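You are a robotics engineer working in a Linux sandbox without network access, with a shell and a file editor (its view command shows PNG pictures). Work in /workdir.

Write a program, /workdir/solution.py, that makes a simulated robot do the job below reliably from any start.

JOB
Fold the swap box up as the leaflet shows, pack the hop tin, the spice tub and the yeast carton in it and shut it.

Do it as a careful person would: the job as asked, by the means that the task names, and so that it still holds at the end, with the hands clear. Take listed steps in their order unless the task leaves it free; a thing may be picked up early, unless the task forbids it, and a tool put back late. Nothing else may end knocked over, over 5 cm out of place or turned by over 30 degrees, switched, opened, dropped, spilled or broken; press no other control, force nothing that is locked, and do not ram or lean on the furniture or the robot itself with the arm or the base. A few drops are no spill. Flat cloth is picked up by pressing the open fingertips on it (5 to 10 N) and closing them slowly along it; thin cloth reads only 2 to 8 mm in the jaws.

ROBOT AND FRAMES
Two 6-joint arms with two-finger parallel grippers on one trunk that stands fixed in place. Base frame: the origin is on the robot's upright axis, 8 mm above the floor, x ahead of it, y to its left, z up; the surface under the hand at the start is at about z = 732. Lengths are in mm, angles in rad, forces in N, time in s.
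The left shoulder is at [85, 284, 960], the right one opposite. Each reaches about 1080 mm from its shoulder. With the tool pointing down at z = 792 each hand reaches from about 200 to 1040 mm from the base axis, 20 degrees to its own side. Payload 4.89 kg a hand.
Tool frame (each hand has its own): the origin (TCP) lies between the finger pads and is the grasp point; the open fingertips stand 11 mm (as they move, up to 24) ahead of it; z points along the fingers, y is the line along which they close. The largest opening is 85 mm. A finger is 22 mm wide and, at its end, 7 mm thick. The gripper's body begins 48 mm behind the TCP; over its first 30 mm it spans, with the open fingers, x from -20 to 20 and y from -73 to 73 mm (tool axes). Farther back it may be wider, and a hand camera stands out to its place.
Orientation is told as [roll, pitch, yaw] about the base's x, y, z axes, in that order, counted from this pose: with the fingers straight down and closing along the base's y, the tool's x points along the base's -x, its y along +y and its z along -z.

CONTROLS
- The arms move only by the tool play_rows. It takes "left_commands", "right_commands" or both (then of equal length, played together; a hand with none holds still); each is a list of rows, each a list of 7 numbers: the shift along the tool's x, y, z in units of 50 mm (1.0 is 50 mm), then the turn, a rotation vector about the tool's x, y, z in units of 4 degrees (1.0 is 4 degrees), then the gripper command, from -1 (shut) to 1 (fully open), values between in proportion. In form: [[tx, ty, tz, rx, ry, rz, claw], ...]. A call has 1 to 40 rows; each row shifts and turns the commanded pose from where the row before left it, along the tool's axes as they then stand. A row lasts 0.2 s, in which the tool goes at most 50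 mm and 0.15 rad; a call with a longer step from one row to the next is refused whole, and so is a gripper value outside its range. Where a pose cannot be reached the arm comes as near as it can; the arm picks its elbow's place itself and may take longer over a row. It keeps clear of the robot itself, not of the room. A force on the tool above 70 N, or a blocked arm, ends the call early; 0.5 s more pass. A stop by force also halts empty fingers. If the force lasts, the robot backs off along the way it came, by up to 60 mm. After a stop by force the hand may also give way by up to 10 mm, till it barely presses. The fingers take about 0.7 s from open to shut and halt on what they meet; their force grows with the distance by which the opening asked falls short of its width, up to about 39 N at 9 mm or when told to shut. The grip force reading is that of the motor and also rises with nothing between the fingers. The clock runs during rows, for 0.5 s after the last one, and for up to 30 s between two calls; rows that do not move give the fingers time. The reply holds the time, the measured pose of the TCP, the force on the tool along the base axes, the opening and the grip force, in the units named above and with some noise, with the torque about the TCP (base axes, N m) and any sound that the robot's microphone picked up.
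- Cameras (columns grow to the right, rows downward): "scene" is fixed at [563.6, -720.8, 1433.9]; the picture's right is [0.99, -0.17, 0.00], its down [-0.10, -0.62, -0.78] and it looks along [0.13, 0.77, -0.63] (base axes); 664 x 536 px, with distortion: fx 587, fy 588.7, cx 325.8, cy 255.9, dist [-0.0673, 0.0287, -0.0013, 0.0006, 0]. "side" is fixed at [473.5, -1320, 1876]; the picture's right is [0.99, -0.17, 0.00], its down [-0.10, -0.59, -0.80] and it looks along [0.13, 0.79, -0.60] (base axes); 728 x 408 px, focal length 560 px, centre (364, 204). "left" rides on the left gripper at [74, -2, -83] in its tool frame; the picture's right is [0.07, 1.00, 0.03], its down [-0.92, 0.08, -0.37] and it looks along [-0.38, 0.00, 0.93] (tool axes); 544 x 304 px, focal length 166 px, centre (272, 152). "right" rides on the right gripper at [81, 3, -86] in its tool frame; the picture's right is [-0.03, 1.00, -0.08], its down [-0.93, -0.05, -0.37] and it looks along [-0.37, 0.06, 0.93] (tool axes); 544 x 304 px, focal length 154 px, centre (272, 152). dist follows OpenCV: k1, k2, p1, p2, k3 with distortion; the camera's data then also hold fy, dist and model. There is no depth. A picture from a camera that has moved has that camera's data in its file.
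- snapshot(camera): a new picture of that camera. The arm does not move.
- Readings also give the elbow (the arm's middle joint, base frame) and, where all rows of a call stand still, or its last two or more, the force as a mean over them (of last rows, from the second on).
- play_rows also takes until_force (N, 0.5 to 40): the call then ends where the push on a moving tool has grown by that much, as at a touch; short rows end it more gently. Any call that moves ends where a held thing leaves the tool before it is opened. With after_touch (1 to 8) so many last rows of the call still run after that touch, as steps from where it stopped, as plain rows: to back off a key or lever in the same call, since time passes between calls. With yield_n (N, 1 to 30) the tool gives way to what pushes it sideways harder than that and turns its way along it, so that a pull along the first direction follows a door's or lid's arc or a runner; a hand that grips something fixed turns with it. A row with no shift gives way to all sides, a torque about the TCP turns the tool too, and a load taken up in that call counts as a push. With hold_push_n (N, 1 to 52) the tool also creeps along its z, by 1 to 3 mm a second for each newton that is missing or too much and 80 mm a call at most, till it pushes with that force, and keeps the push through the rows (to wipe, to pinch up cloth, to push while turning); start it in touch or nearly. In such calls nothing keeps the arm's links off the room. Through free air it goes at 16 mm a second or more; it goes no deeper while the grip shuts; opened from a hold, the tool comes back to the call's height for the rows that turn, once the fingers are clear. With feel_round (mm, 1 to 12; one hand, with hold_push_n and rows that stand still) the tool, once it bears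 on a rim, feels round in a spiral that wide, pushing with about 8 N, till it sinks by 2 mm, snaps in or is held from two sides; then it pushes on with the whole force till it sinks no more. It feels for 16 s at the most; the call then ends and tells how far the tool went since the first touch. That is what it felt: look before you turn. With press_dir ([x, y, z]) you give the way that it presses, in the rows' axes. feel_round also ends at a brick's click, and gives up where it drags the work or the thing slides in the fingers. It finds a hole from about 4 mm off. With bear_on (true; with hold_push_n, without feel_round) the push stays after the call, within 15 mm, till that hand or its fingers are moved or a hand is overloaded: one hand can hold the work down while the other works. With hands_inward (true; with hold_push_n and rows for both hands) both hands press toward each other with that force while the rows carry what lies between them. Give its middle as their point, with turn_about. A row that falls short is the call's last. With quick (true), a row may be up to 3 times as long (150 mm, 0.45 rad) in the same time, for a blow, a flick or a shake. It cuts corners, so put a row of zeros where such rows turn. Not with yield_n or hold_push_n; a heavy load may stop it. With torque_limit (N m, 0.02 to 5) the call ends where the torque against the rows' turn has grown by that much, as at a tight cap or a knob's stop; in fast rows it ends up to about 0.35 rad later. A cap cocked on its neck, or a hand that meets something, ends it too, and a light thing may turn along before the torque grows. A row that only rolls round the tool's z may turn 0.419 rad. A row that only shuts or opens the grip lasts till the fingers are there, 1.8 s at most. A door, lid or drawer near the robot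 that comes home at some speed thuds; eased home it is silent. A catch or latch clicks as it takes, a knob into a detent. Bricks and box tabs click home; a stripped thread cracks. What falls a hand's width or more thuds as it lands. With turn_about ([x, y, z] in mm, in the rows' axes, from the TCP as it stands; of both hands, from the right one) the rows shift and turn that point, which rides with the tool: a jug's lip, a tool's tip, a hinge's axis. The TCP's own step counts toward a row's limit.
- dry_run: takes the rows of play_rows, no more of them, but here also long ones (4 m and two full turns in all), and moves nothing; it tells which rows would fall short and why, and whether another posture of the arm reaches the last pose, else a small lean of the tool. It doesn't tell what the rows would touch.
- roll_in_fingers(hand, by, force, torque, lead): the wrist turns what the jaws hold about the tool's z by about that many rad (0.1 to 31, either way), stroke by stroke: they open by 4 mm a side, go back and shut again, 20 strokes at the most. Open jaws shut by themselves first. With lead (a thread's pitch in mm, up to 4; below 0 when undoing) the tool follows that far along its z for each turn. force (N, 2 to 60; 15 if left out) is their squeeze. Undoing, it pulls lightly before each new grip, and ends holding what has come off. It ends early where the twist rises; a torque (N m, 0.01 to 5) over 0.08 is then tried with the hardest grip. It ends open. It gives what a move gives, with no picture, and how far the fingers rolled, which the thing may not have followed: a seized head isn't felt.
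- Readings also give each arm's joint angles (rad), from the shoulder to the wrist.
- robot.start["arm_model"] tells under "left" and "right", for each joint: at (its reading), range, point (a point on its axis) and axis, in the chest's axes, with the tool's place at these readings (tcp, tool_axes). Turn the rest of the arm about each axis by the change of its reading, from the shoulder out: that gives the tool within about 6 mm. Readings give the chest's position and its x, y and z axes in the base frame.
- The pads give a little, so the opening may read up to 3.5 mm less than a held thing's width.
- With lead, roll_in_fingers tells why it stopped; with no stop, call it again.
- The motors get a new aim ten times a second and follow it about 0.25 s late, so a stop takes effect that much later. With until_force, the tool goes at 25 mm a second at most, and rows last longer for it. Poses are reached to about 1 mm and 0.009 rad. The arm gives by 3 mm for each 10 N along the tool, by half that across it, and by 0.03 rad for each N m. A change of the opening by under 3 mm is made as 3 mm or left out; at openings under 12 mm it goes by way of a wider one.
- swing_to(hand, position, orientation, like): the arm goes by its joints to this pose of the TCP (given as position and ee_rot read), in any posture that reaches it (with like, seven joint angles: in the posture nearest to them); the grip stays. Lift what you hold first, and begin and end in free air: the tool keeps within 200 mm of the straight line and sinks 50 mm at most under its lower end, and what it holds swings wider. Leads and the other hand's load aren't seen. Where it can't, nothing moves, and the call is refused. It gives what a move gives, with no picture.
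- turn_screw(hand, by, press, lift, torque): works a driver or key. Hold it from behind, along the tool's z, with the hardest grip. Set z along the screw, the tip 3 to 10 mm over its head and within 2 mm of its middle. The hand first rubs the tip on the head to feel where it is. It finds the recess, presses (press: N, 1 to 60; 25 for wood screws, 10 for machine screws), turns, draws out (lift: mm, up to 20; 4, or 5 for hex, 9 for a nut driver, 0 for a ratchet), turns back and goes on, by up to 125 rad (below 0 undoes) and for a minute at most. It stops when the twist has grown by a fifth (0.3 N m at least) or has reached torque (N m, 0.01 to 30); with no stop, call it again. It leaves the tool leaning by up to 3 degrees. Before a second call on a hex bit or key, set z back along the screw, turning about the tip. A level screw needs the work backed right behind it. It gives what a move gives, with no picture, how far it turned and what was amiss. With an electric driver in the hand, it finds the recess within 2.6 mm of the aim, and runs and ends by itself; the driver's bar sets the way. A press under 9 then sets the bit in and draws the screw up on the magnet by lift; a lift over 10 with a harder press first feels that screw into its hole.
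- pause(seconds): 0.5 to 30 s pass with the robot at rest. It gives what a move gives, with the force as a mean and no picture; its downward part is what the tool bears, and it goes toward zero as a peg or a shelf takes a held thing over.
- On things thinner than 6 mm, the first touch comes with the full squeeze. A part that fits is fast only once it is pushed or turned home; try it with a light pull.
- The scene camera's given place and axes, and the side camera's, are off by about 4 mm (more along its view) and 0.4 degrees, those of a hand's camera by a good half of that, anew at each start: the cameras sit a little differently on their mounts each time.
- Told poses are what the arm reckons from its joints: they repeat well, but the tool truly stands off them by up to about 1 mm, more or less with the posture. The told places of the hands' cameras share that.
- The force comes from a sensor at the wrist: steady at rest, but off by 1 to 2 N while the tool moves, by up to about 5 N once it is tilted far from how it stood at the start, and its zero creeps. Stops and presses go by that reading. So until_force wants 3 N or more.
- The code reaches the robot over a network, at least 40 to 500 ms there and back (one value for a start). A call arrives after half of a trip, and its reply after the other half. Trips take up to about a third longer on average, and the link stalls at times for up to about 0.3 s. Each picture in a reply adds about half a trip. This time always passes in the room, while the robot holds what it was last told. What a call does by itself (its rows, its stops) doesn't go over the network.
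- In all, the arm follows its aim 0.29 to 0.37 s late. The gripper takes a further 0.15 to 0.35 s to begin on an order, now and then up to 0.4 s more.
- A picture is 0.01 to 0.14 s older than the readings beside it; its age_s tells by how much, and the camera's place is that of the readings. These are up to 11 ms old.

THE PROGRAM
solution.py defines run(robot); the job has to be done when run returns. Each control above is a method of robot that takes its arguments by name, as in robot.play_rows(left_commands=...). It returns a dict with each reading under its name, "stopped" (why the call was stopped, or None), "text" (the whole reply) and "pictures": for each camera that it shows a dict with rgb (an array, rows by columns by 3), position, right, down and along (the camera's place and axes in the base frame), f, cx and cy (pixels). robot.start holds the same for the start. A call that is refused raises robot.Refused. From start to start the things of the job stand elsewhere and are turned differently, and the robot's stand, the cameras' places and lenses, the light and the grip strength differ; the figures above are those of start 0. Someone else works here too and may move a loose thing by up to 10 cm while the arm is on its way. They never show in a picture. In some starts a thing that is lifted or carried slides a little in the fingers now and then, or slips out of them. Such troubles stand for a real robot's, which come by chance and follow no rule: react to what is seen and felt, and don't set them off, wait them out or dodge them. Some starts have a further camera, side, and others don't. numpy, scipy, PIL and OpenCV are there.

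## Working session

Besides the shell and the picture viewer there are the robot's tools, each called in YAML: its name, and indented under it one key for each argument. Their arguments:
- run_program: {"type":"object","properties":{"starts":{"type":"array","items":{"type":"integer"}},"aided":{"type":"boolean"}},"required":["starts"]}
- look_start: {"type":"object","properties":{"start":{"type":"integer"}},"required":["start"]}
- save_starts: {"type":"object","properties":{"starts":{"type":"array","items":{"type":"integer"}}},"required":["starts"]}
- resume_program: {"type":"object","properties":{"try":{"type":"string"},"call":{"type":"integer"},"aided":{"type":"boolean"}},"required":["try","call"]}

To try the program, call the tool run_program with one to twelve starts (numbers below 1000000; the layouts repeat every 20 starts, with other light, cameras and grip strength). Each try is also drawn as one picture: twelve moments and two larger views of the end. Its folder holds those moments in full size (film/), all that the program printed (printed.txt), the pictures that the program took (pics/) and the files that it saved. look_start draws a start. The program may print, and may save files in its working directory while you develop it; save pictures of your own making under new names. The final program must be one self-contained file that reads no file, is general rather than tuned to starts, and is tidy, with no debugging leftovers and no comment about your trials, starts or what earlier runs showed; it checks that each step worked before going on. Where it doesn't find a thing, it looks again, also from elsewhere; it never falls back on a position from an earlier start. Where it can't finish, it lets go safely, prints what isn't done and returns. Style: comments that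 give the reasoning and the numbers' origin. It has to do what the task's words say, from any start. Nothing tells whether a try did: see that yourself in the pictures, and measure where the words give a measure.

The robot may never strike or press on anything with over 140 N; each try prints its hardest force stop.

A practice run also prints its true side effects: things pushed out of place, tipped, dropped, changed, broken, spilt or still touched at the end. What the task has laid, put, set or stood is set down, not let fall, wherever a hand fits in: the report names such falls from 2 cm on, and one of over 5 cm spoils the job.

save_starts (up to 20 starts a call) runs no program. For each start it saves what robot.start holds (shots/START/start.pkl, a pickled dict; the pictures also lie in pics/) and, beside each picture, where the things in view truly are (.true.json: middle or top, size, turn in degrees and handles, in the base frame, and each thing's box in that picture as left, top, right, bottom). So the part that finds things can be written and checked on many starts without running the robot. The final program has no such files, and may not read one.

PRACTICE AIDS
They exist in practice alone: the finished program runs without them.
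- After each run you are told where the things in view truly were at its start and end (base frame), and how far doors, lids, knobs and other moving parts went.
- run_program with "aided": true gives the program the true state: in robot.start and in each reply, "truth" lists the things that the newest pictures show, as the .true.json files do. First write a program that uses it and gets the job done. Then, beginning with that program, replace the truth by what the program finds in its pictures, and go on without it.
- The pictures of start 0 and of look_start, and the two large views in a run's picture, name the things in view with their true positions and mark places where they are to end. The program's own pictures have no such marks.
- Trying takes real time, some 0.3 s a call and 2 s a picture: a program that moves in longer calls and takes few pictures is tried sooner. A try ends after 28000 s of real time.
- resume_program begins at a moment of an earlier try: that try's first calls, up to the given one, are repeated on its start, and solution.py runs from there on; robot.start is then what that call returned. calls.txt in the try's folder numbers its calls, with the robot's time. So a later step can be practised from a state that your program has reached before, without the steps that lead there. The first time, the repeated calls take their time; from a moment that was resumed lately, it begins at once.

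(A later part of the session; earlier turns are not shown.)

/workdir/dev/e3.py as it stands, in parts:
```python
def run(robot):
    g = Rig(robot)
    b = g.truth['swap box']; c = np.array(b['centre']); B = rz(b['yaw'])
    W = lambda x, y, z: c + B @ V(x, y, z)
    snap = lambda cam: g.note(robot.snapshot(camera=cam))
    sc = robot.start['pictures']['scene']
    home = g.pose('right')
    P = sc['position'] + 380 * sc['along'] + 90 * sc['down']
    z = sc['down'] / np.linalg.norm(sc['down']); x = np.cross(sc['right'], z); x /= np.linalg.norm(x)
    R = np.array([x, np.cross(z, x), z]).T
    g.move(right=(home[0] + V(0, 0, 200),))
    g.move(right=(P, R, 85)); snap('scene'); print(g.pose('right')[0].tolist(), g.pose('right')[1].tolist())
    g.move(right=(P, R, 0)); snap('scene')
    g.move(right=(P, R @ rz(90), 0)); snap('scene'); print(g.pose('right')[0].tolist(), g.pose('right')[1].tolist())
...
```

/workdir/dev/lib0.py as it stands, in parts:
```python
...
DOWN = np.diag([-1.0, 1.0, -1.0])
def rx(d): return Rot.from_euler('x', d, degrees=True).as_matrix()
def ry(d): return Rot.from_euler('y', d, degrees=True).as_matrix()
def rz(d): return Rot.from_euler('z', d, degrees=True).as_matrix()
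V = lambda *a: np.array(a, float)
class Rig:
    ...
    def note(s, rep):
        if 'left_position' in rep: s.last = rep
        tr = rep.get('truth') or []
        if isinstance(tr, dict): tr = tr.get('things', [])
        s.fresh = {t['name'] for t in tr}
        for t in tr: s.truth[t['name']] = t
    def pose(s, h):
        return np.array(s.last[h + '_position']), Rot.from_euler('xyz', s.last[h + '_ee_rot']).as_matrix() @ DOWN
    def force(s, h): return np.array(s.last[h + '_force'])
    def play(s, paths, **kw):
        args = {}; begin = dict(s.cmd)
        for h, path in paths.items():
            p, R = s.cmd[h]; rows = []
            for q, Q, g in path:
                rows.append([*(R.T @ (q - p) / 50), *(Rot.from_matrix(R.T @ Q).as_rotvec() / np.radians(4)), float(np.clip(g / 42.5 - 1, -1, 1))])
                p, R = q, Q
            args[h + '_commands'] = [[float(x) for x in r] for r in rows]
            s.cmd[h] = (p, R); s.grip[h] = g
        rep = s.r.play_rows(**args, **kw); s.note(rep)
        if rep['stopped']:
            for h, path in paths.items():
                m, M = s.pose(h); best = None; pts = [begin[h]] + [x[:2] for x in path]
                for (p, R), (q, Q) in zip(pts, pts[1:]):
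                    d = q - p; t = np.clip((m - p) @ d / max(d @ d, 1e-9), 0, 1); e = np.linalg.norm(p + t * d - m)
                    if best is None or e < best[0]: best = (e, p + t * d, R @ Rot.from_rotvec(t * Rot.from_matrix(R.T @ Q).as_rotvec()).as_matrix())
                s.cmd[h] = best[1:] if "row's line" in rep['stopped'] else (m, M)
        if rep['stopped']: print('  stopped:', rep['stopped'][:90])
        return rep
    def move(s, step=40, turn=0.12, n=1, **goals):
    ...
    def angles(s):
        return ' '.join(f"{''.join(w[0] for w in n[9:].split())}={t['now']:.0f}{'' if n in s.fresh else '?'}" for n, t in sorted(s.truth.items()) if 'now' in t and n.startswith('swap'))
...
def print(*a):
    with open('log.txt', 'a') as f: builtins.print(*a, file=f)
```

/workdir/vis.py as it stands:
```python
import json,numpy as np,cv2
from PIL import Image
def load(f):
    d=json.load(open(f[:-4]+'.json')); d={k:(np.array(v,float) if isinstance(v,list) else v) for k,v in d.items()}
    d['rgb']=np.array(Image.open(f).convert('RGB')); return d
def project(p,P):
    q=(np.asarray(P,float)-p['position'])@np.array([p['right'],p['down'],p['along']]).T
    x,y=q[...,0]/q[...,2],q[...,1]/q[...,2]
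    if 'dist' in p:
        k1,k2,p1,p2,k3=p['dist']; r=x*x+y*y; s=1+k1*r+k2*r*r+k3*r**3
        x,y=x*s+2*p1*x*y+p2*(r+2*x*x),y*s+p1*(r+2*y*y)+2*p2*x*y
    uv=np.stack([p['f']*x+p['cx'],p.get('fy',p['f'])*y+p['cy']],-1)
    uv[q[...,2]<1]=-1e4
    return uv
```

run_program:
  starts: [3]
  aided: true

```text
start 3: the program ran to its end; ended at 75 s after 40 calls; force stops 0; side effects: hb swap box is still touched; picture: runs/005_start3/film.png
truly, at the start (base frame, mm): swap box middle [568.0, 27.0, 751.0], turned -160.0 degrees; hop tin middle [487.0, 363.0, 760.0], turned 44.0 degrees; swap box inside top [568.0, 25.0, 753.0], turned -160.0 degrees; spice tub middle [503.0, -379.0, 760.0], turned 165.0 degrees; yeast carton middle [632.0, 408.0, 760.0], turned -14.0 degrees; marmalade jar middle [679.0, 524.0, 804.0], turned -156.0 degrees; swap box back wall middle [605.0, -75.0, 751.0], turned to -0.0 degrees (shut 90.0, open 0.0); swap box lid middle [641.0, -171.0, 751.0], turned to 0.0 degrees (shut 90.0, open 0.0); swap box right lid wing middle [546.0, -210.0, 751.0], turned to 0.0 degrees (shut 90.0, open 0.0); swap box right back ear middle [499.0, -113.0, 751.0], turned to 0.0 degrees (shut 90.0, open 0.0); swap box left lid wing middle [738.0, -139.0, 751.0], turned to 0.0 degrees (shut 90.0, open 0.0); swap box left back ear middle [711.0, -35.0, 751.0], turned to 0.0 degrees (shut 90.0, open 0.0); swap box lid flap middle [675.0, -263.0, 751.0], turned to 0.0 degrees (shut 90.0, open 0.0); swap box right side middle [462.0, -12.0, 751.0], turned to -0.0 degrees (shut 90.0, open 0.0); swap box left side middle [674.0, 66.0, 751.0], turned to -0.0 degrees (shut 90.0, open 0.0); disc case middle [917.0, 465.0, 812.0], turned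 -127.0 degrees
truly, at the end (base frame, mm): swap box middle [571.0, 28.0, 751.0], turned -160.0 degrees; hop tin middle [487.0, 363.0, 760.0], turned 44.0 degrees; swap box inside top [571.0, 26.0, 753.0], turned -160.0 degrees; spice tub middle [503.0, -379.0, 760.0], turned 165.0 degrees; yeast carton middle [632.0, 408.0, 760.0], turned -14.0 degrees; swap box right side middle [464.0, -11.0, 751.0], turned to -0.0 degrees (shut 90.0, open 0.0); swap box left side middle [677.0, 67.0, 751.0], turned to 0.0 degrees (shut 90.0, open 0.0); swap box front wall middle [533.0, 130.0, 751.0], turned to -0.0 degrees (shut 90.0, open 0.0); swap box right front ear middle [428.0, 90.0, 751.0], turned to 0.0 degrees (shut 90.0, open 0.0); swap box left front ear middle [640.0, 168.0, 751.0], turned to 0.0 degrees (shut 90.0, open 0.0); swap box wall top middle [523.0, 158.0, 751.0], turned to -0.0 degrees (shut 90.0, open 0.0); swap box back wall middle [608.0, -74.0, 751.0], turned to -0.0 degrees (shut 90.0, open 0.0); swap box left back ear middle [714.0, -34.0, 751.0], turned to -0.0 degrees (shut 90.0, open 0.0); swap box right back ear middle [501.0, -112.0, 751.0], turned to 0.0 degrees (shut 90.0, open 0.0); swap box inner wall middle [513.0, 185.0, 751.0], turned to 0.0 degrees (shut 90.0, open 0.0); swap box lid middle [643.0, -171.0, 751.0], turned to 0.0 degrees (shut 90.0, open 0.0)
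truly, parts that move: swap box back wall turns from 90 (shut) to 0 (open) degrees: -0 at the start, -0 to -0 on the way, -0 at the end; swap box lid turns from 90 (shut) to 0 (open) degrees: 0 at the start, 0 to 0 on the way, 0 at the end; swap box right lid wing turns from 90 (shut) to 0 (open) degrees: 0 at the start, 0 to 0 on the way, 0 at the end; swap box right back ear turns from 90 (shut) to 0 (open) degrees: 0 at the start, 0 to 0 on the way, 0 at the end; swap box left lid wing turns from 90 (shut) to 0 (open) degrees: 0 at the start, 0 to 0 on the way, 0 at the end; swap box left back ear turns from 90 (shut) to 0 (open) degrees: 0 at the start, 0 to 0 on the way, -0 at the end; swap box lid flap turns from 90 (shut) to 0 (open) degrees: 0 at the start, 0 to 0 on the way, 0 at the end; swap box right side turns from 90 (shut) to 0 (open) degrees: -0 at the start, -0 to -0 on the way, -0 at the end
```

```bash
cd /workdir; d=$(ls -d runs/* | tail -1); cut -c1-250 $d/log.txt
```

```text
  stopped: stopped in row 11 (left hand): the force on the tool changed by as much as was asked; the 
L touch R [159.8 119.7 149.9] e [-0.2 -0.3 -0.1] F [-0.4  0.1  0.3] L [-35.3 -20.5  15. ] F [1.  0.2 1.7] box [0. 0. 0.] -160.0 rs -0.0
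L press R [160.1 119.5 150.1] e [ 0.1 -0.5  0.1] F [-0.3  0.1  0.4] L [-35.5 -20.5  14.3] F [ 1.3 -1.3 21.7] box [0. 0. 0.] -160.0 rs 0.0
R R [159.8 -20.7  40.8] e [-0.2 -0.7  0.8] F [-0.4  0.4  0.3] L [-35.5 -20.4  14.3] F [ 1.6 -0.7 21.1] box [0. 0. 0.] -160.0 rs 0.0
  stopped: stopped in row 12 (right hand): the force on the tool changed by as much as was asked; the
R touch R [159.6 -21.1  22.4] e [-0.4 -1.1  0. ] F [-0.9 -0.   1. ] L [-35.6 -20.4  14.8] F [ 0.1 -0.3  2.8] box [0. 0. 0.] -160.0 rs 0.0
up R [159.6 -21.1  22.4] e [-0.4 -1.1 -0.5] F [-0.9  0.1  0.4] L [-35.3 -20.3  15. ] F [0.  0.  2.3] box [0. 0. 0.] -160.0 rs 0.0
x149.0 R [148.4 -20.6  22.2] e [-0.6 -0.6 -0.7] F [0.  0.  0.1] L [-35.3 -20.3  15. ] F [-0.1 -0.2  2.2] box [0. 0. 0.] -160.0 rs 0.0
x148.3 R [147.5 -21.1  22.5] e [-0.8 -1.1 -0.4] F [-0.4 -0.1  0. ] L [-35.3 -20.3  15. ] F [ 0.2 -0.1  2.3] box [0. 0. 0.] -160.0 rs 0.0
x147.6 R [147.1 -20.2  22.4] e [-0.5 -0.2 -0.5] F [-0.6  0.6 -0.1] L [-35.3 -20.3  15. ] F [-0.1 -0.1  2.2] box [0. 0. 0.] -160.0 rs 0.0
x146.9 R [146.1 -20.8  22.4] e [-0.8 -0.8 -0.5] F [0.2 0.5 0.5] L [-35.3 -20.3  15. ] F [ 0.2 -0.1  2.1] box [0. 0. 0.] -160.0 rs -0.0
x146.2 R [146.1 -20.7  22.4] e [-0.1 -0.7 -0.5] F [0.3 0.3 0.2] L [-35.3 -20.3  15. ] F [ 0.1 -0.4  2.2] box [0. 0. 0.] -160.0 rs -0.0
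x145.5 R [145.1 -20.4  22.6] e [-0.4 -0.4 -0.3] F [ 1.8 -0.6  0.1] L [-35.5 -20.3  15. ] F [-1.1 -0.3  2.1] box [-0.9  0.3  0. ] -160.0 rs -0.0
x144.8 R [144.1 -20.7  22.6] e [-0.7 -0.7 -0.3] F [1.6 0.6 1.3] L [-35.4 -20.3  15. ] F [-0.7 -0.4  2.1] box [-0.9  0.3  0. ] -160.0 rs -0.0
x144.1 R [143.3 -20.6  22.8] e [-0.8 -0.6 -0.1] F [ 1.9 -0.3  0.3] L [-35.4 -20.3  15. ] F [-0.9 -0.1  2.3] box [-2.2 -0.3  0. ] -160.0 rs -0.0
x143.4 R [142.5 -21.1  23.5] e [-0.9 -1.1  0.6] F [0.5 0.6 1.6] L [-35.3 -20.4  15. ] F [-0.6 -0.3  2.3] box [-3.2  0.1  0. ] -160.0 rs -0.0
x142.7 R [142.4 -20.8  23.4] e [-0.3 -0.8  0.5] F [ 0.6 -1.   2.5] L [-35.3 -20.4  15. ] F [-0.6 -0.6  2.2] box [-3.2  0.1  0. ] -160.0 rs -0.0
x142.0 R [141.8 -20.6  24.1] e [-0.2 -0.6  1.2] F [ 3.2 -0.2  5.7] L [-35.3 -20.4  15. ] F [-0.8 -0.5  2.2] box [-3.2  0.1  0. ] -160.0 rs -0.0
x141.3 R [141.  -20.5  24.9] e [-0.3 -0.5  2. ] F [ 3.1 -0.4  4.7] L [-35.3 -20.4  15. ] F [-0.7 -0.4  2.3] box [-3.2  0.1  0. ] -160.0 rs -0.0
x140.6 R [140.5 -20.7  24.9] e [-0.1 -0.7  2. ] F [2.9 1.5 5.8] L [-35.3 -20.4  15. ] F [-0.5 -0.6  1.9] box [-3.2  0.1  0. ] -160.0 rs -0.0
x139.9 R [139.5 -20.9  24.7] e [-0.4 -0.9  1.8] F [ 3.  -0.1  5.4] L [-35.3 -20.3  15. ] F [-0.3 -0.3  2. ] box [-3.2  0.1  0. ] -160.0 rs -0.0
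x139.2 R [138.6 -20.7  25. ] e [-0.6 -0.7  2.1] F [3.5 0.3 5.6] L [-35.3 -20.3  15. ] F [-0.7 -0.2  2.3] box [-3.2  0.1  0. ] -160.0 rs -0.0
x138.5 R [137.7 -20.8  25. ] e [-0.8 -0.8  2.1] F [3.  0.7 5.7] L [-35.3 -20.3  15. ] F [-0.5 -0.3  2.2] box [-3.2  0.1  0. ] -160.0 rs -0.0
a0 R [137.6 -20.7  24.9] e [-0.9 -0.7  2. ] F [3.  0.6 5.8] L [-35.3 -20.3  15. ] F [-0.4 -0.6  2. ] box [-3.2  0.1  0. ] -160.0 rs -0.0
a1 R [137.6 -20.7  24.9] e [-0.9 -0.7  1.1] F [2.9 0.6 6. ] L [-35.3 -20.3  15. ] F [-0.6 -0.2  1.8] box [-3.2  0.1  0. ] -160.0 rs -0.0
a2 R [137.6 -20.7  25.1] e [-0.9 -0.7  0.4] F [1.6 1.3 3.2] L [-35.3 -20.3  15. ] F [-0.2 -0.7  2.1] box [-3.2  0.1  0. ] -160.0 rs -0.0
a3 R [137.5 -20.8  25.2] e [-0.9 -0.8 -0.5] F [-0.2  0.9  0.7] L [-35.3 -20.3  15. ] F [-0.2 -0.2  1.8] box [-3.2  0.1  0. ] -160.0 rs -0.0
a4 R [137.7 -20.8  26.2] e [-0.7 -0.8 -0.4] F [-0.4  0.7  0.3] L [-35.3 -20.3  15. ] F [ 0.1 -0.6  2.3] box [-3.2  0.1  0. ] -160.0 rs -0.0
a6 R [137.6 -20.8  28.3] e [-0.6 -0.8 -0.1] F [-0.2  0.3 -0.4] L [-35.3 -20.3  15. ] F [-0.2 -0.5  2.1] box [-3.2  0.1  0. ] -160.0 rs -0.0
a8 R [137.3 -20.2  29.9] e [-0.7 -0.2 -0.4] F [ 0.1 -0.6  0.1] L [-35.3 -20.3  15. ] F [-0.5 -0.4  2. ] box [-3.2  0.1  0. ] -160.0 rs -0.0
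a10 R [136.7 -20.7  31.7] e [-1.  -0.7 -0.4] F [-0.2  0.4 -0.2] L [-35.3 -20.3  15. ] F [ 0.3 -0.4  2.2] box [-3.2  0.1  0. ] -160.0 rs -0.0
a15 R [135.4 -20.6  36.3] e [-1.3 -0.6 -0.3] F [-0.2 -0.   0.3] L [-35.3 -20.3  15. ] F [-0.1 -0.6  2.4] box [-3.2  0.1  0. ] -160.0 rs -0.0
a20 R [134.6 -20.   40.3] e [-0.7 -0.  -0.7] F [-0.3  0.3 -0.2] L [-35.3 -20.3  15. ] F [-0.3 -0.5  2.2] box [-3.2  0.1  0. ] -160.0 rs -0.0
a30 R [130.3 -20.2  48.8] e [-1.1 -0.2 -0.6] F [-0.3  0.1 -0.2] L [-35.3 -20.3  15. ] F [-0.1 -0.5  2.2] box [-3.2  0.1  0. ] -160.0 rs -0.0
a40 R [125.1 -20.4  56.1] e [-1.  -0.4 -0.9] F [-0.3  0.2 -0.2] L [-35.3 -20.3  15. ] F [ 0.1 -0.5  2.3] box [-3.2  0.1  0. ] -160.0 rs -0.0
a50 R [118.5 -20.7  63.2] e [-1.1 -0.7 -0.3] F [0.1 0.8 0.2] L [-35.3 -20.3  15. ] F [-0.  -0.6  2.3] box [-3.2  0.1  0. ] -160.0 rs -0.0
off R [158.4 -20.6  63.1] e [-1.2 -0.6 -0.4] F [-0.6  0.4 -0.2] L [-35.3 -20.3  15. ] F [ 0.2 -0.5  2.5] box [-3.2  0.1  0. ] -160.0 rs -0.0
wait R [158.4 -20.7  63.1] e [-1.2 -0.7 -0.4] F [-0.8  0.3  0. ] L [-35.3 -20.3  15. ] F [-0.2 -0.7  2.3] box [-3.2  0.1  0. ] -160.0 rs -0.0
wait R [158.4 -20.7  63.1] e [-1.2 -0.7 -0.4] F [-0.8  0.5 -0.2] L [-35.3 -20.3  15. ] F [-0.5 -0.4  2.5] box [-3.2  0.1  0. ] -160.0 rs -0.0
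```

```bash
cd /workdir
python3 - <<'E'
s=open('dev/lib0.py').read()
s=s.replace("""        if rep['stopped']:
            for h, path""","""        if rep['stopped']:
            for h in s.cmd:
                if h not in paths: s.cmd[h] = s.pose(h)
            for h, path""")
open('dev/lib0.py','w').write(s)
E
cat > dev/e5.py <<'E'
def run(robot):
    g = Rig(robot)
    b = g.truth['swap box']; c = np.array(b['centre']); B = rz(b['yaw'])
    W = lambda x, y, z: c + B @ V(x, y, z)
    snap = lambda cam: g.note(robot.snapshot(camera=cam))
    tip = V(0, 0, 0)
    def P(): return B.T @ (g.pose('right')[0] + g.pose('right')[1] @ tip - c)
    def sh(tag):
        b = g.truth['swap box']
        print(tag, 'R', P(), 'F', B.T @ g.force('right'), 'L', B.T @ g.force('left'), 'box', (B.T @ (np.array(b['centre']) - c))[:2], 'rs', g.truth['swap box right side']['now'], g.last['right_opening'])
    Y = B @ rz(180)
    g.move(left=(W(-50, -20, 60), Y @ rx(-25) @ rz(-90) @ DOWN, 85), right=(W(160, 120, 150), Y @ rz(90) @ DOWN, 0))
    g.move(left=(W(-35, -40, 30),))
    g.move(left=(W(-35, -40, 0),), step=2, until_force=4); sh('L touch')
    L0 = g.pose('left')[0]
    for name, R, op, tip in [('pad5', Y @ ry(-7) @ rz(90) @ DOWN, 50, V(0, 25, 20.6)), ('narrow', Y @ DOWN, 0, V(11, 0, 24.3))]:
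        print('==', name, B.T @ R[:, 1])
        T = lambda x, z: (W(x, 0, z) - R @ tip, R, op)
        g.move(right=T(160, 90)); g.move(right=T(150, 8))
        g.move(right=T(150, -8), step=1.5, until_force=4); sh('R touch')
        z0 = P()[2] + 0.3
        g.move(right=T(150, z0), left=(L0 - V(2, 0, 10),)); sh('up')
        for x in np.arange(141, 130, -1):
            g.move(right=T(x, z0), n=2); sh('x%.1f' % x)
            if (B.T @ g.force('right'))[0] > 3.5: break
        for a in [2, 4, 7, 10, 20, 30, 40]:
            t = np.radians(a)
            g.move(right=T(x - 53 + 53 * np.cos(t), z0 + 53 * np.sin(t)), step=3); sh(f'a{a}')
            if a > 5 and g.truth['swap box right side']['now'] < 1: break
        snap('right')
        g.move(right=(g.cmd['right'][0] + B @ V(10, 0, 0),), step=10); sh('off')
        g.note(robot.pause(seconds=5)); sh('wait')
        g.move(right=(g.cmd['right'][0] + B @ V(0, 0, 50),), step=10); sh('off')
        if g.truth['swap box right side']['now'] > 3: break
E
cat dev/lib0.py dev/e5.py > solution.py
```

```text
(no output)
```

run_program:
  starts: [3]
  aided: true

```text
start 3: the program ran to its end; ended at 79 s after 43 calls; force stops 0; side effects: hb swap box is still touched; picture: runs/006_start3/film.png
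truly, at the start (base frame, mm): swap box middle [568.0, 27.0, 751.0], turned -160.0 degrees; hop tin middle [487.0, 363.0, 760.0], turned 44.0 degrees; swap box inside top [568.0, 25.0, 753.0], turned -160.0 degrees; spice tub middle [503.0, -379.0, 760.0], turned 165.0 degrees; yeast carton middle [632.0, 408.0, 760.0], turned -14.0 degrees; marmalade jar middle [679.0, 524.0, 804.0], turned -156.0 degrees; swap box back wall middle [605.0, -75.0, 751.0], turned to -0.0 degrees (shut 90.0, open 0.0); swap box lid middle [641.0, -171.0, 751.0], turned to 0.0 degrees (shut 90.0, open 0.0); swap box right lid wing middle [546.0, -210.0, 751.0], turned to 0.0 degrees (shut 90.0, open 0.0); swap box right back ear middle [499.0, -113.0, 751.0], turned to 0.0 degrees (shut 90.0, open 0.0); swap box left lid wing middle [738.0, -139.0, 751.0], turned to 0.0 degrees (shut 90.0, open 0.0); swap box left back ear middle [711.0, -35.0, 751.0], turned to 0.0 degrees (shut 90.0, open 0.0); swap box lid flap middle [675.0, -263.0, 751.0], turned to 0.0 degrees (shut 90.0, open 0.0); swap box right side middle [462.0, -12.0, 751.0], turned to -0.0 degrees (shut 90.0, open 0.0); swap box left side middle [674.0, 66.0, 751.0], turned to -0.0 degrees (shut 90.0, open 0.0); disc case middle [917.0, 465.0, 812.0], turned -127.0 degrees
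truly, at the end (base frame, mm): swap box middle [568.0, 27.0, 751.0], turned -160.0 degrees; hop tin middle [487.0, 363.0, 760.0], turned 44.0 degrees; swap box inside top [569.0, 26.0, 753.0], turned -160.0 degrees; spice tub middle [503.0, -379.0, 760.0], turned 165.0 degrees; yeast carton middle [632.0, 408.0, 760.0], turned -14.0 degrees; swap box front wall middle [530.0, 129.0, 751.0], turned to 0.0 degrees (shut 90.0, open 0.0); swap box right side middle [462.0, -12.0, 751.0], turned to 0.0 degrees (shut 90.0, open 0.0); swap box left side middle [674.0, 66.0, 751.0], turned to 0.0 degrees (shut 90.0, open 0.0); swap box left front ear middle [637.0, 167.0, 751.0], turned to 0.0 degrees (shut 90.0, open 0.0); swap box wall top middle [520.0, 157.0, 751.0], turned to -0.0 degrees (shut 90.0, open 0.0); swap box inner wall middle [510.0, 184.0, 751.0], turned to -0.0 degrees (shut 90.0, open 0.0); swap box right front ear middle [425.0, 89.0, 751.0], turned to 0.0 degrees (shut 90.0, open 0.0); swap box right back ear middle [499.0, -113.0, 751.0], turned to 0.0 degrees (shut 90.0, open 0.0); swap box back wall middle [605.0, -74.0, 751.0], turned to 0.0 degrees (shut 90.0, open 0.0); swap box left back ear middle [711.0, -35.0, 751.0], turned to 0.0 degrees (shut 90.0, open 0.0); swap box right lid wing middle [546.0, -210.0, 751.0], turned to -0.0 degrees (shut 90.0, open 0.0)
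truly, parts that move: swap box back wall turns from 90 (shut) to 0 (open) degrees: -0 at the start, -0 to -0 on the way, 0 at the end; swap box lid turns from 90 (shut) to 0 (open) degrees: 0 at the start, 0 to 0 on the way, 0 at the end; swap box right lid wing turns from 90 (shut) to 0 (open) degrees: 0 at the start, 0 to 0 on the way, -0 at the end; swap box right back ear turns from 90 (shut) to 0 (open) degrees: 0 at the start, 0 to 0 on the way, 0 at the end; swap box left lid wing turns from 90 (shut) to 0 (open) degrees: 0 at the start, 0 to 0 on the way, 0 at the end; swap box left back ear turns from 90 (shut) to 0 (open) degrees: 0 at the start, 0 to 0 on the way, 0 at the end; swap box lid flap turns from 90 (shut) to 0 (open) degrees: 0 at the start, 0 to 0 on the way, 0 at the end; swap box right side turns from 90 (shut) to 0 (open) degrees: -0 at the start, -0 to -0 on the way, 0 at the end
```

```bash
cd /workdir; d=$(ls -d runs/* | tail -1); cut -c1-250 $d/log.txt
```

```text
  stopped: stopped in row 10 (left hand): the force on the tool changed by as much as was asked; the 
L touch R [160.4 120.  149.8] F [-0.5  0.2  0.4] L [ 1.1 -0.7  1.6] box [0. 0.] rs -0.0 0.0
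== pad5 [ 1.  -0.  -0.1]
  stopped: stopped in row 10 (right hand): the force on the tool changed by as much as was asked; the
R touch R [149.9  -0.1  -0.7] F [-0.2 -0.   0.9] L [ 0.5 -0.8  0.4] box [0. 0.] rs -0.0 50.0
up R [150.3  -0.2  -0.4] F [-0.1  0.4  0.2] L [-0.1  2.3 22.2] box [0. 0.] rs -0.0 50.0
x141.0 R [141.6   0.   -0.4] F [-0.2  0.2  0. ] L [ 0.2  2.1 22.3] box [0. 0.] rs -0.0 50.0
x140.0 R [140.8  -0.2  -0.2] F [-0.7  0.4 -0.3] L [ 0.1  2.4 22. ] box [0. 0.] rs -0.0 50.0
x139.0 R [139.6   0.2  -0.3] F [-0.5  0.5 -0.5] L [ 0.4  2.4 21.8] box [0. 0.] rs 0.0 50.0
x138.0 R [139.    0.1   0.2] F [ 1.4 -0.6  2.4] L [ 0.1  2.2 21.7] box [0. 0.] rs -0.0 50.0
x137.0 R [138.5   0.    0.5] F [2.2 1.2 3.3] L [-0.4  1.9 21.9] box [0. 0.] rs -0.0 50.4
x136.0 R [137.5   0.1   1.4] F [3.3 0.7 5.2] L [-0.5  2.  21.8] box [0. 0.] rs -0.0 50.4
x135.0 R [136.2   0.1   1.7] F [3.6 0.9 5.5] L [-0.3  2.1 21.7] box [0. 0.] rs -0.0 50.8
a2 R [136.    0.    1.9] F [2.  1.9 2.8] L [-0.3  2.1 22. ] box [0. 0.] rs -0.0 50.4
a4 R [134.9   0.4   3. ] F [-0.3  0.9 -1.1] L [ 0.1  2.1 22. ] box [0. 0.] rs -0.0 50.0
a7 R [134.7  -0.    5.8] F [-0.2  0.2  0. ] L [ 0.   2.1 21.9] box [0. 0.] rs -0.0 50.0
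off R [144.9   0.2   6.3] F [-0.5 -0.1 -0.1] L [-0.   1.9 22.2] box [0. 0.] rs -0.0 50.0
wait R [144.8   0.2   6.2] F [-0.5  0.1 -0.4] L [ 0.   1.8 22. ] box [0. 0.] rs -0.0 50.0
off R [145.   -0.5  55.4] F [-0.6  0.2 -0.1] L [ 0.   1.5 22. ] box [0. 0.] rs -0.0 50.0
== narrow [-0. -1.  0.]
  stopped: stopped in row 7 (right hand): the force on the tool changed by as much as was asked; the 
R touch R [150.7   0.2   1.1] F [-0.6  0.9  1.3] L [ 0.4 -0.7  2.8] box [0. 0.] rs -0.0 0.0
up R [150.4  -0.2   1.4] F [-0.4  0.6  0.5] L [ 1.1 -0.9 25.1] box [0. 0.] rs -0.0 0.0
x141.0 R [141.4  -0.1   1.3] F [-0.1  0.5  0.8] L [ 1.5 -1.3 25.3] box [0. 0.] rs -0.0 0.0
x140.0 R [141.5  -0.2   1.3] F [-0.3  0.6  0.9] L [ 1.3 -1.  25.5] box [0. 0.] rs -0.0 0.0
x139.0 R [139.7  -0.3   1.1] F [-0.   0.5  0.4] L [ 1.3 -1.2 25.1] box [0. 0.] rs -0.0 0.0
x138.0 R [138.7   0.    1.2] F [0.1 0.6 0.2] L [ 1.3 -1.1 25.2] box [0. 0.] rs -0.0 0.0
x137.0 R [138.3  -0.5   1.5] F [-0.3  0.4  0.1] L [ 1.5 -1.  25.2] box [0. 0.] rs -0.0 0.0
x136.0 R [137.3  -0.1   1.6] F [-0.1  0.5  0.3] L [ 1.1 -0.8 25.2] box [0. 0.] rs -0.0 0.0
x135.0 R [135.8  -0.2   1.2] F [-0.   0.2  0.3] L [ 0.9 -1.  24.8] box [0. 0.] rs -0.0 0.0
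x134.0 R [134.8   0.1   1.5] F [0.1 0.2 0.4] L [ 1.3 -1.1 25.4] box [0. 0.] rs -0.0 0.0
x133.0 R [134.2  -0.4   1.7] F [0.1 0.3 0.8] L [ 1.4 -0.9 25.5] box [0. 0.] rs -0.0 0.0
x132.0 R [132.6  -0.4   1.4] F [-0.2  0.5  0.4] L [ 1.4 -1.1 25.6] box [0. 0.] rs -0.0 0.0
x131.0 R [131.7   0.    1.3] F [-0.2  0.1  0.3] L [ 1.1 -0.9 25.2] box [0. 0.] rs -0.0 0.0
a2 R [132.2   0.    2.6] F [-0.6  0.3 -0.2] L [ 1.3 -1.  25.2] box [0. 0.] rs -0.0 0.0
a4 R [131.2  -0.    4.9] F [-0.   0.8  0. ] L [ 1.2 -1.1 24.8] box [0. 0.] rs -0.0 0.0
a7 R [131.9  -0.3   6.9] F [-0.4  0.6  0.2] L [ 1.2 -1.  25.4] box [0. 0.] rs -0.0 0.0
off R [141.2  -0.6   7.5] F [-0.5  0.5 -0.1] L [ 1.5 -1.  25.2] box [0. 0.] rs -0.0 0.0
wait R [141.3  -0.5   7.5] F [-0.6  0.4 -0.1] L [ 1.6 -0.6 25.4] box [0. 0.] rs 0.0 0.0
off R [141.2  -0.5  57.5] F [-0.2  0.6 -0.7] L [ 1.  -0.8 25.2] box [0. 0.] rs 0.0 0.0
```

```bash
cd /workdir && cat > dev/e6.py <<'E'
def run(robot):
    g = Rig(robot)
    b = g.truth['swap box']; c = np.array(b['centre']); B = rz(b['yaw'])
    W = lambda x, y, z: c + B @ V(x, y, z)
    snap = lambda cam: g.note(robot.snapshot(camera=cam))
    tip = V(0, 0, 24.3)
    def P(): return B.T @ (g.pose('right')[0] + g.pose('right')[1] @ tip - c)
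    def sh(tag):
        b = g.truth['swap box']
        print(tag, 'R', P(), 'F', B.T @ g.force('right'), 'L', B.T @ g.force('left'), 'box', (B.T @ (np.array(b['centre']) - c))[:2], 'rs', g.truth['swap box right side']['now'], g.last['right_opening'])
    Y = B @ rz(180)
    g.move(right=(W(0, 200, 100), Y @ DOWN, 0))
    for op, tip in [(0, V(0, 0, 24.3))]:
      for yaw in (0, 90):
        for a in (0, 15, 30, 45, 55, -15, -30, -45):
            R = Y @ rx(a) @ rz(yaw) @ DOWN
            T = lambda z: (W(0, 200, z) - R @ tip, R, op)
            h = (7 if yaw == 0 else 11) * abs(np.sin(np.radians(a)))
            if yaw == 90 and a == 55: continue
            g.move(right=T(25)); g.move(right=T(h + 5)); g.move(right=T(h - 5), step=1, until_force=3); g.note(robot.pause(seconds=0.5))
            z = g.pose('right')[1][2, 2]
            print(yaw, a, 'tilt %.1f' % np.degrees(np.arccos(-z)), 'z %.2f' % P()[2], 'box-model %.2f' % h, g.force('right'))
            g.move(right=T(25))
    g.move(right=(W(160, 120, 150), Y @ rz(90) @ DOWN, 0))
    g.move(left=(W(-50, -20, 60), Y @ rx(-25) @ rz(-90) @ DOWN, 85))
    g.move(left=(W(-35, -40, 30),))
    g.move(left=(W(-35, -40, 0),), step=2, until_force=4); sh('L touch')
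    L0 = g.pose('left')[0]
    for name, R, op, tip in [('narrow', Y @ DOWN, 0, V(-11, 0, 24.3)), ('outer', Y @ rz(90) @ DOWN, 0, V(0, -7, 24.3)), ('chisel', Y @ ry(10) @ DOWN, 0, V(-11, 0, 24.3))]:
        print('==', name, B.T @ R @ (tip * V(1, 1, 0)))
        T = lambda x, z: (W(x, 0, z) - R @ tip, R, op)
        g.move(right=T(160, 90)); g.move(right=T(145, 8))
        g.move(right=T(145, -8), step=1.5, until_force=4); sh('R touch')
        z0 = P()[2] - 1.0
        g.move(right=T(145, z0), left=(L0 - V(2, 0, 10),)); sh('up')
        for x in np.arange(139, 128, -1.5):
            g.move(right=T(x, z0), n=2); sh('x%.1f' % x)
            if (B.T @ g.force('right'))[0] > 6 or P()[2] > z0 + 3: break
        for a in [2, 4, 7, 10, 20, 30, 40]:
            t = np.radians(a)
            g.move(right=T(x - 53 + 53 * np.cos(t), z0 + 53 * np.sin(t)), step=3); sh(f'a{a}')
            if a > 3 and g.truth['swap box right side']['now'] < 0.3: break
        g.move(right=(g.cmd['right'][0] + B @ V(10, 0, 0),), step=10); sh('off')
        g.move(right=(g.cmd['right'][0] + B @ V(0, 0, 50),), step=10)
        if g.truth['swap box right side']['now'] > 3: break
E
sed -i "s/if rep\['stopped'\]: print(/if rep['stopped'] and 'as much as was asked' not in rep['stopped']: print(/" dev/lib0.py
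cat dev/lib0.py dev/e6.py > solution.py
```

```text
(no output)
```

run_program:
  starts: [3]
  aided: true

```text
start 3: the program ran to its end; ended at 188 s after 111 calls; force stops 0; side effects: hb swap box is still touched; picture: runs/007_start3/film.png
truly, at the start (base frame, mm): swap box middle [568.0, 27.0, 751.0], turned -160.0 degrees; hop tin middle [487.0, 363.0, 760.0], turned 44.0 degrees; swap box inside top [568.0, 25.0, 753.0], turned -160.0 degrees; spice tub middle [503.0, -379.0, 760.0], turned 165.0 degrees; yeast carton middle [632.0, 408.0, 760.0], turned -14.0 degrees; marmalade jar middle [679.0, 524.0, 804.0], turned -156.0 degrees; swap box back wall middle [605.0, -75.0, 751.0], turned to -0.0 degrees (shut 90.0, open 0.0); swap box lid middle [641.0, -171.0, 751.0], turned to 0.0 degrees (shut 90.0, open 0.0); swap box right lid wing middle [546.0, -210.0, 751.0], turned to 0.0 degrees (shut 90.0, open 0.0); swap box right back ear middle [499.0, -113.0, 751.0], turned to 0.0 degrees (shut 90.0, open 0.0); swap box left lid wing middle [738.0, -139.0, 751.0], turned to 0.0 degrees (shut 90.0, open 0.0); swap box left back ear middle [711.0, -35.0, 751.0], turned to 0.0 degrees (shut 90.0, open 0.0); swap box lid flap middle [675.0, -263.0, 751.0], turned to 0.0 degrees (shut 90.0, open 0.0); swap box right side middle [462.0, -12.0, 751.0], turned to -0.0 degrees (shut 90.0, open 0.0); swap box left side middle [674.0, 66.0, 751.0], turned to -0.0 degrees (shut 90.0, open 0.0); disc case middle [917.0, 465.0, 812.0], turned -127.0 degrees
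truly, at the end (base frame, mm): swap box middle [569.0, 27.0, 751.0], turned -159.0 degrees; hop tin middle [487.0, 363.0, 760.0], turned 44.0 degrees; swap box inside top [570.0, 26.0, 753.0], turned -159.0 degrees; spice tub middle [503.0, -379.0, 760.0], turned 165.0 degrees; yeast carton middle [632.0, 408.0, 760.0], turned -14.0 degrees; swap box front wall middle [531.0, 129.0, 751.0], turned to 0.0 degrees (shut 90.0, open 0.0); swap box left side middle [675.0, 67.0, 751.0], turned to 0.0 degrees (shut 90.0, open 0.0); swap box right side middle [464.0, -12.0, 758.0], turned to 14.4 degrees (shut 90.0, open 0.0); swap box left front ear middle [637.0, 168.0, 751.0], turned to 0.0 degrees (shut 90.0, open 0.0); swap box wall top middle [521.0, 157.0, 751.0], turned to -0.0 degrees (shut 90.0, open 0.0); swap box inner wall middle [510.0, 184.0, 751.0], turned to -0.0 degrees (shut 90.0, open 0.0); swap box right front ear middle [426.0, 89.0, 758.0], turned to 0.0 degrees (shut 90.0, open 0.0); swap box right back ear middle [502.0, -113.0, 758.0], turned to 0.0 degrees (shut 90.0, open 0.0); swap box back wall middle [607.0, -74.0, 751.0], turned to 0.0 degrees (shut 90.0, open 0.0); swap box left back ear middle [713.0, -33.0, 751.0], turned to 0.0 degrees (shut 90.0, open 0.0); swap box right lid wing middle [549.0, -210.0, 751.0], turned to 0.0 degrees (shut 90.0, open 0.0)
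truly, parts that move: swap box back wall turns from 90 (shut) to 0 (open) degrees: -0 at the start, -0 to -0 on the way, 0 at the end; swap box lid turns from 90 (shut) to 0 (open) degrees: 0 at the start, 0 to 0 on the way, 0 at the end; swap box right lid wing turns from 90 (shut) to 0 (open) degrees: 0 at the start, 0 to 0 on the way, 0 at the end; swap box right back ear turns from 90 (shut) to 0 (open) degrees: 0 at the start, 0 to 0 on the way, 0 at the end; swap box left lid wing turns from 90 (shut) to 0 (open) degrees: 0 at the start, 0 to 0 on the way, 0 at the end; swap box left back ear turns from 90 (shut) to 0 (open) degrees: 0 at the start, 0 to 0 on the way, 0 at the end; swap box lid flap turns from 90 (shut) to 0 (open) degrees: 0 at the start, 0 to 0 on the way, 0 at the end; swap box right side turns from 90 (shut) to 0 (open) degrees: -0 at the start, -0 to 38.1 on the way, 14.4 at the end
```

```bash
cd /workdir; d=$(ls -d runs/* | tail -1); cut -c1-250 $d/log.txt
```

```text
0 0 tilt 0.2 z 1.00 box-model 0.00 [0.2 0.  0.5]
0 15 tilt 15.0 z 2.03 box-model 1.81 [0.9 0.2 1.9]
0 30 tilt 30.0 z 3.06 box-model 3.50 [ 1.4 -0.3  2.3]
0 45 tilt 44.9 z 4.59 box-model 4.95 [ 1.5 -0.1  1.4]
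0 55 tilt 54.9 z 6.32 box-model 5.73 [ 1.9 -0.2  0.7]
0 -15 tilt 15.0 z 1.73 box-model 1.81 [ 0.  -0.7  1.2]
0 -30 tilt 29.8 z 3.21 box-model 3.50 [-0.1  0.1  1.3]
0 -45 tilt 44.8 z 4.46 box-model 4.95 [-0.6  0.1  0.6]
90 0 tilt 0.2 z 1.00 box-model 0.00 [ 0.2 -0.8  0.2]
90 15 tilt 15.0 z 3.93 box-model 2.85 [ 1.2 -0.8  1. ]
90 30 tilt 30.1 z 6.47 box-model 5.50 [1.3 0.2 1.4]
90 45 tilt 45.1 z 8.94 box-model 7.78 [1.2 0.2 1.3]
90 -15 tilt 15.1 z 3.74 box-model 2.85 [ 0.6 -0.4  0.9]
90 -30 tilt 30.0 z 6.55 box-model 5.50 [-0.8 -0.3  0.6]
90 -45 tilt 44.8 z 8.86 box-model 7.78 [-1.  -0.9  0.8]
L touch R [160.1 119.8 126. ] F [-0.5  0.7 -0.3] L [-0.2 -0.9  1.6] box [0. 0.] rs 0.0 0.0
== narrow [-11.   0.   0.]
R touch R [145.1  -0.1  -2.1] F [-1.3 -0.2  1. ] L [ 0.2 -1.2  1.3] box [0. 0.] rs 0.0 0.0
up R [145.3  -0.1  -2.1] F [-1.5 -0.1  2.7] L [ 0.2 -0.8 22.5] box [0. 0.] rs 0.0 0.0
x139.0 R [139.7  -0.5  -2. ] F [1.  0.1 2.1] L [ 0.4 -0.9 22.4] box [0. 0.] rs 0.0 0.0
x137.5 R [139.7  -0.6  -2. ] F [5.5 0.7 4.4] L [ 0.2 -0.8 22.1] box [0. 0.] rs -0.0 0.0
x136.0 R [139.7  -0.6  -2. ] F [ 8.6 -0.4  5.4] L [-0.2 -0.8 21.8] box [0. 0.] rs -0.0 0.0
a2 R [139.6  -0.4  -2. ] F [ 7.  -0.3  0.1] L [ 0.  -0.8 22.3] box [0. 0.] rs 0.0 0.0
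a4 R [139.5   0.   -0.9] F [ 6.7 -0.8 -0.1] L [-0.2 -0.8 22.1] box [0. 0.] rs 0.9 0.0
a7 R [139.2   0.1   1.1] F [ 8.6  0.9 -0.5] L [-0.8 -0.7 21.7] box [0. 0.] rs 3.4 0.0
a10 R [138.8   0.2   4.3] F [ 7.6 -0.5 -1. ] L [-0.9 -0.6 22.2] box [0. 0.] rs 6.8 0.0
a20 R [132.9   0.   14.6] F [-0.3  0.2  0.6] L [-1.3 -0.7 21.9] box [-0.9  0.3] rs 0.0 0.0
off R [143.    0.1  14.9] F [-0.3 -0.1  0.1] L [-1.3 -0.8 21.7] box [-0.9  0.3] rs 0.0 0.0
== outer [-7.  0.  0.]
R touch R [144.6  -0.6  -2. ] F [-0.5  0.2  0.4] L [-0.6 -0.6  2.4] box [-0.9  0.3] rs 0.0 0.0
up R [144.7  -0.6  -1.9] F [-0.6  0.5  2.4] L [-2.3  0.3 22.7] box [-0.9  0.3] rs 0.0 0.0
x139.0 R [139.1  -0.   -1.9] F [1.9 0.5 3.7] L [-2.5  0.7 22.3] box [-0.9  0.3] rs 0.0 0.0
x137.5 R [137.7  -0.   -1.9] F [2.3 1.3 3.4] L [-2.4  0.7 22.8] box [-0.9  0.3] rs 0.0 0.0
x136.0 R [137.3  -0.   -1.9] F [5.7 1.3 4.5] L [-2.4  0.4 22.5] box [-0.9  0.3] rs -0.0 0.0
x134.5 R [136.9  -0.1  -1.9] F [7.9 2.8 5.2] L [-2.   0.3 22.3] box [-0.9  0.3] rs -0.0 0.0
a2 R [136.9  -0.   -1.8] F [7.3 2.3 0.2] L [-2.2  0.3 22.4] box [-0.9  0.3] rs 0.0 0.0
a4 R [136.8   0.   -1.3] F [ 6.7  2.  -0.3] L [-2.4  0.2 22.3] box [-0.9  0.3] rs 0.8 0.0
a7 R [136.6  -0.    1.6] F [ 8.  -1.3 -0.7] L [-2.4  0.4 22.6] box [-0.9  0.3] rs 3.8 0.0
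a10 R [136.2  -0.1   4.3] F [ 7.3 -0.7 -0.9] L [-2.1  0.4 22.4] box [-0.9  0.3] rs 6.7 0.0
a20 R [134.4  -0.1  12.5] F [ 7.7  0.3 -1.8] L [-2.3  0.4 22.3] box [-0.9  0.3] rs 15.7 0.0
a30 R [130.3   0.   21.9] F [9. 1. 0.] L [-2.3  0.5 22. ] box [-0.9  0.3] rs 27.1 0.0
a40 R [125.1  -0.   30.4] F [8.2 0.1 1.4] L [-2.6  0.5 22.2] box [-0.9  0.3] rs 38.1 0.0
off R [131.3  -0.   30.7] F [-0.2  0.5  0.4] L [-1.6  0.2 22.3] box [-0.9  0.3] rs 14.4 0.0
```

save_starts:
  starts: [20,21,22,23,24,25,26,27,28,29,30,31,32,33,34,35,36,37,38,39]

```text
shots/20: start.pkl, pics/000_scene.true.json, pics/000_right.true.json, pics/000_left.true.json, pics/000_side.true.json
shots/21: start.pkl, pics/000_scene.true.json, pics/000_right.true.json, pics/000_left.true.json, pics/000_side.true.json
shots/22: start.pkl, pics/000_scene.true.json, pics/000_right.true.json, pics/000_left.true.json, pics/000_side.true.json
shots/23: start.pkl, pics/000_scene.true.json, pics/000_right.true.json, pics/000_left.true.json, pics/000_side.true.json
shots/24: start.pkl, pics/000_scene.true.json, pics/000_right.true.json, pics/000_left.true.json, pics/000_side.true.json
shots/25: start.pkl, pics/000_scene.true.json, pics/000_right.true.json, pics/000_left.true.json, pics/000_side.true.json
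shots/26: start.pkl, pics/000_scene.true.json, pics/000_right.true.json, pics/000_left.true.json, pics/000_side.true.json
shots/27: start.pkl, pics/000_scene.true.json, pics/000_right.true.json, pics/000_left.true.json, pics/000_side.true.json
shots/28: start.pkl, pics/000_scene.true.json, pics/000_right.true.json, pics/000_left.true.json, pics/000_side.true.json
shots/29: start.pkl, pics/000_scene.true.json, pics/000_right.true.json, pics/000_left.true.json, pics/000_side.true.json
shots/30: start.pkl, pics/000_scene.true.json, pics/000_right.true.json, pics/000_left.true.json, pics/000_side.true.json
shots/31: start.pkl, pics/000_scene.true.json, pics/000_right.true.json, pics/000_left.true.json, pics/000_side.true.json
shots/32: start.pkl, pics/000_scene.true.json, pics/000_right.true.json, pics/000_left.true.json, pics/000_side.true.json
shots/33: start.pkl, pics/000_scene.true.json, pics/000_right.true.json, pics/000_left.true.json, pics/000_side.true.json
shots/34: start.pkl, pics/000_scene.true.json, pics/000_right.true.json, pics/000_left.true.json, pics/000_side.true.json
shots/35: start.pkl, pics/000_scene.true.json, pics/000_right.true.json, pics/000_left.true.json, pics/000_side.true.json
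shots/36: start.pkl, pics/000_scene.true.json, pics/000_right.true.json, pics/000_left.true.json, pics/000_side.true.json
shots/37: start.pkl, pics/000_scene.true.json, pics/000_right.true.json, pics/000_left.true.json, pics/000_side.true.json
shots/38: start.pkl, pics/000_scene.true.json, pics/000_right.true.json, pics/000_left.true.json, pics/000_side.true.json
shots/39: start.pkl, pics/000_scene.true.json, pics/000_right.true.json, pics/000_left.true.json, pics/000_side.true.json
```

```bash
cd /workdir && cat >> vis.py <<'E'
import glob,pickle
def truth(s):
    th={}
    for f in glob.glob(f'/workdir/shots/{s}/pics/*.true.json'):
        for t in json.load(open(f))['things']: th[t['name']]=t
    return th
def start(s): return pickle.load(open(f'/workdir/shots/{s}/start.pkl','rb'))
E
python3 - <<'E'
from vis import *
for s in range(20,40):
    a,b=truth(s-20),truth(s); st=start(s)
    print(s,b['swap box']['size'],'dbox',np.array(b['swap box']['centre'])-a['swap box']['centre'],b['swap box']['yaw']-a['swap box']['yaw'],[ (np.array(b[n]['centre'])-a[n]['centre'])[:2].tolist() for n in ('hop tin','spice tub','yeast carton')],len(st['pictures']),[n for n in b if not n.startswith('swap') and n not in('hop tin','spice tub','yeast carton')])
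# top views
S=0.33
xs=np.arange(1300,150,-1/S);ys=np.arange(750,-750,-1/S)
X,Y=np.meshgrid(xs,ys,indexing='ij');T=[]
for s in range(20,40):
    st=start(s);z=truth(s)['swap box']['centre'][2]
    p=st['pictures'].get('side',st['pictures']['scene']);uv=project(p,np.stack([X,Y,0*X+z],-1)).astype(np.float32)
    o=cv2.remap(p['rgb'],uv[...,0],uv[...,1],cv2.INTER_LINEAR);cv2.putText(o,str(s),(5,20),0,0.7,(255,255,0),2)
    for x in (400,600,800,1000): cv2.drawMarker(o,(int(750*S),int((1300-x)*S)),(255,0,0),cv2.MARKER_CROSS,6)
    T.append(o)
Image.fromarray(np.vstack([np.hstack(T[i:i+4]) for i in range(0,20,4)])).save('pics/m.png')
E
```

```text
20 [173.0, 163.0, 3.0] dbox [0. 0. 0.] 0.0 [[0.0, 0.0], [0.0, 0.0], [0.0, 0.0]] 4 []
21 [173.0, 163.0, 3.0] dbox [0. 0. 0.] 0.0 [[0.0, 0.0], [0.0, 0.0], [0.0, 0.0]] 4 []
22 [173.0, 163.0, 3.0] dbox [0. 0. 0.] 0.0 [[-1.0, 1.0], [0.0, 1.0], [0.0, 0.0]] 4 ['marmalade jar']
23 [173.0, 163.0, 3.0] dbox [0. 0. 0.] 0.0 [[0.0, 0.0], [0.0, 0.0], [0.0, 0.0]] 4 ['marmalade jar']
24 [173.0, 163.0, 3.0] dbox [0. 0. 0.] 0.0 [[0.0, 0.0], [0.0, 0.0], [0.0, 0.0]] 4 []
25 [173.0, 163.0, 3.0] dbox [0. 0. 0.] 0.0 [[0.0, 0.0], [0.0, 0.0], [0.0, 0.0]] 4 ['disc case', 'leaflet']
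26 [173.0, 163.0, 3.0] dbox [0. 0. 0.] 0.0 [[0.0, 0.0], [0.0, 0.0], [0.0, 0.0]] 4 ['screen cleaner']
27 [173.0, 163.0, 3.0] dbox [0. 0. 0.] 0.0 [[0.0, -1.0], [-1.0, 0.0], [0.0, 0.0]] 4 ['winter ale bottle']
28 [173.0, 163.0, 3.0] dbox [0. 0. 0.] 0.0 [[0.0, -1.0], [0.0, 0.0], [1.0, 0.0]] 4 []
29 [173.0, 163.0, 3.0] dbox [0. 0. 0.] 0.0 [[0.0, 0.0], [0.0, 0.0], [0.0, 0.0]] 4 ['winter ale bottle']
30 [173.0, 163.0, 3.0] dbox [0. 0. 0.] 0.0 [[0.0, 0.0], [0.0, 0.0], [0.0, 0.0]] 4 ['empty beer bottle']
31 [173.0, 163.0, 3.0] dbox [0. 0. 0.] 0.0 [[0.0, 0.0], [0.0, 0.0], [0.0, 0.0]] 4 ['winter ale bottle']
32 [173.0, 163.0, 3.0] dbox [0. 0. 0.] 0.0 [[0.0, 0.0], [0.0, 0.0], [0.0, 0.0]] 4 ['winter ale bottle']
33 [173.0, 163.0, 3.0] dbox [0. 0. 0.] 0.0 [[0.0, 0.0], [0.0, 0.0], [0.0, 0.0]] 4 []
34 [173.0, 163.0, 3.0] dbox [0. 0. 0.] 0.0 [[0.0, 0.0], [0.0, 0.0], [0.0, 0.0]] 4 []
35 [173.0, 163.0, 3.0] dbox [0. 0. 0.] 0.0 [[0.0, 0.0], [0.0, 0.0], [0.0, 0.0]] 4 []
36 [173.0, 163.0, 3.0] dbox [0. 0. 0.] 0.0 [[0.0, 0.0], [0.0, 0.0], [0.0, 0.0]] 4 []
37 [173.0, 163.0, 3.0] dbox [0. 0. 0.] 0.0 [[0.0, 0.0], [0.0, 0.0], [0.0, 0.0]] 4 ['leaflet', 'disc case']
38 [173.0, 163.0, 3.0] dbox [0. 0. 0.] 0.0 [[0.0, 0.0], [0.0, 0.0], [0.0, 0.0]] 4 []
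39 [173.0, 163.0, 3.0] dbox [0. 0. 0.] 0.0 [[0.0, 0.0], [0.0, 0.0], [0.0, 0.0]] 4 []
```

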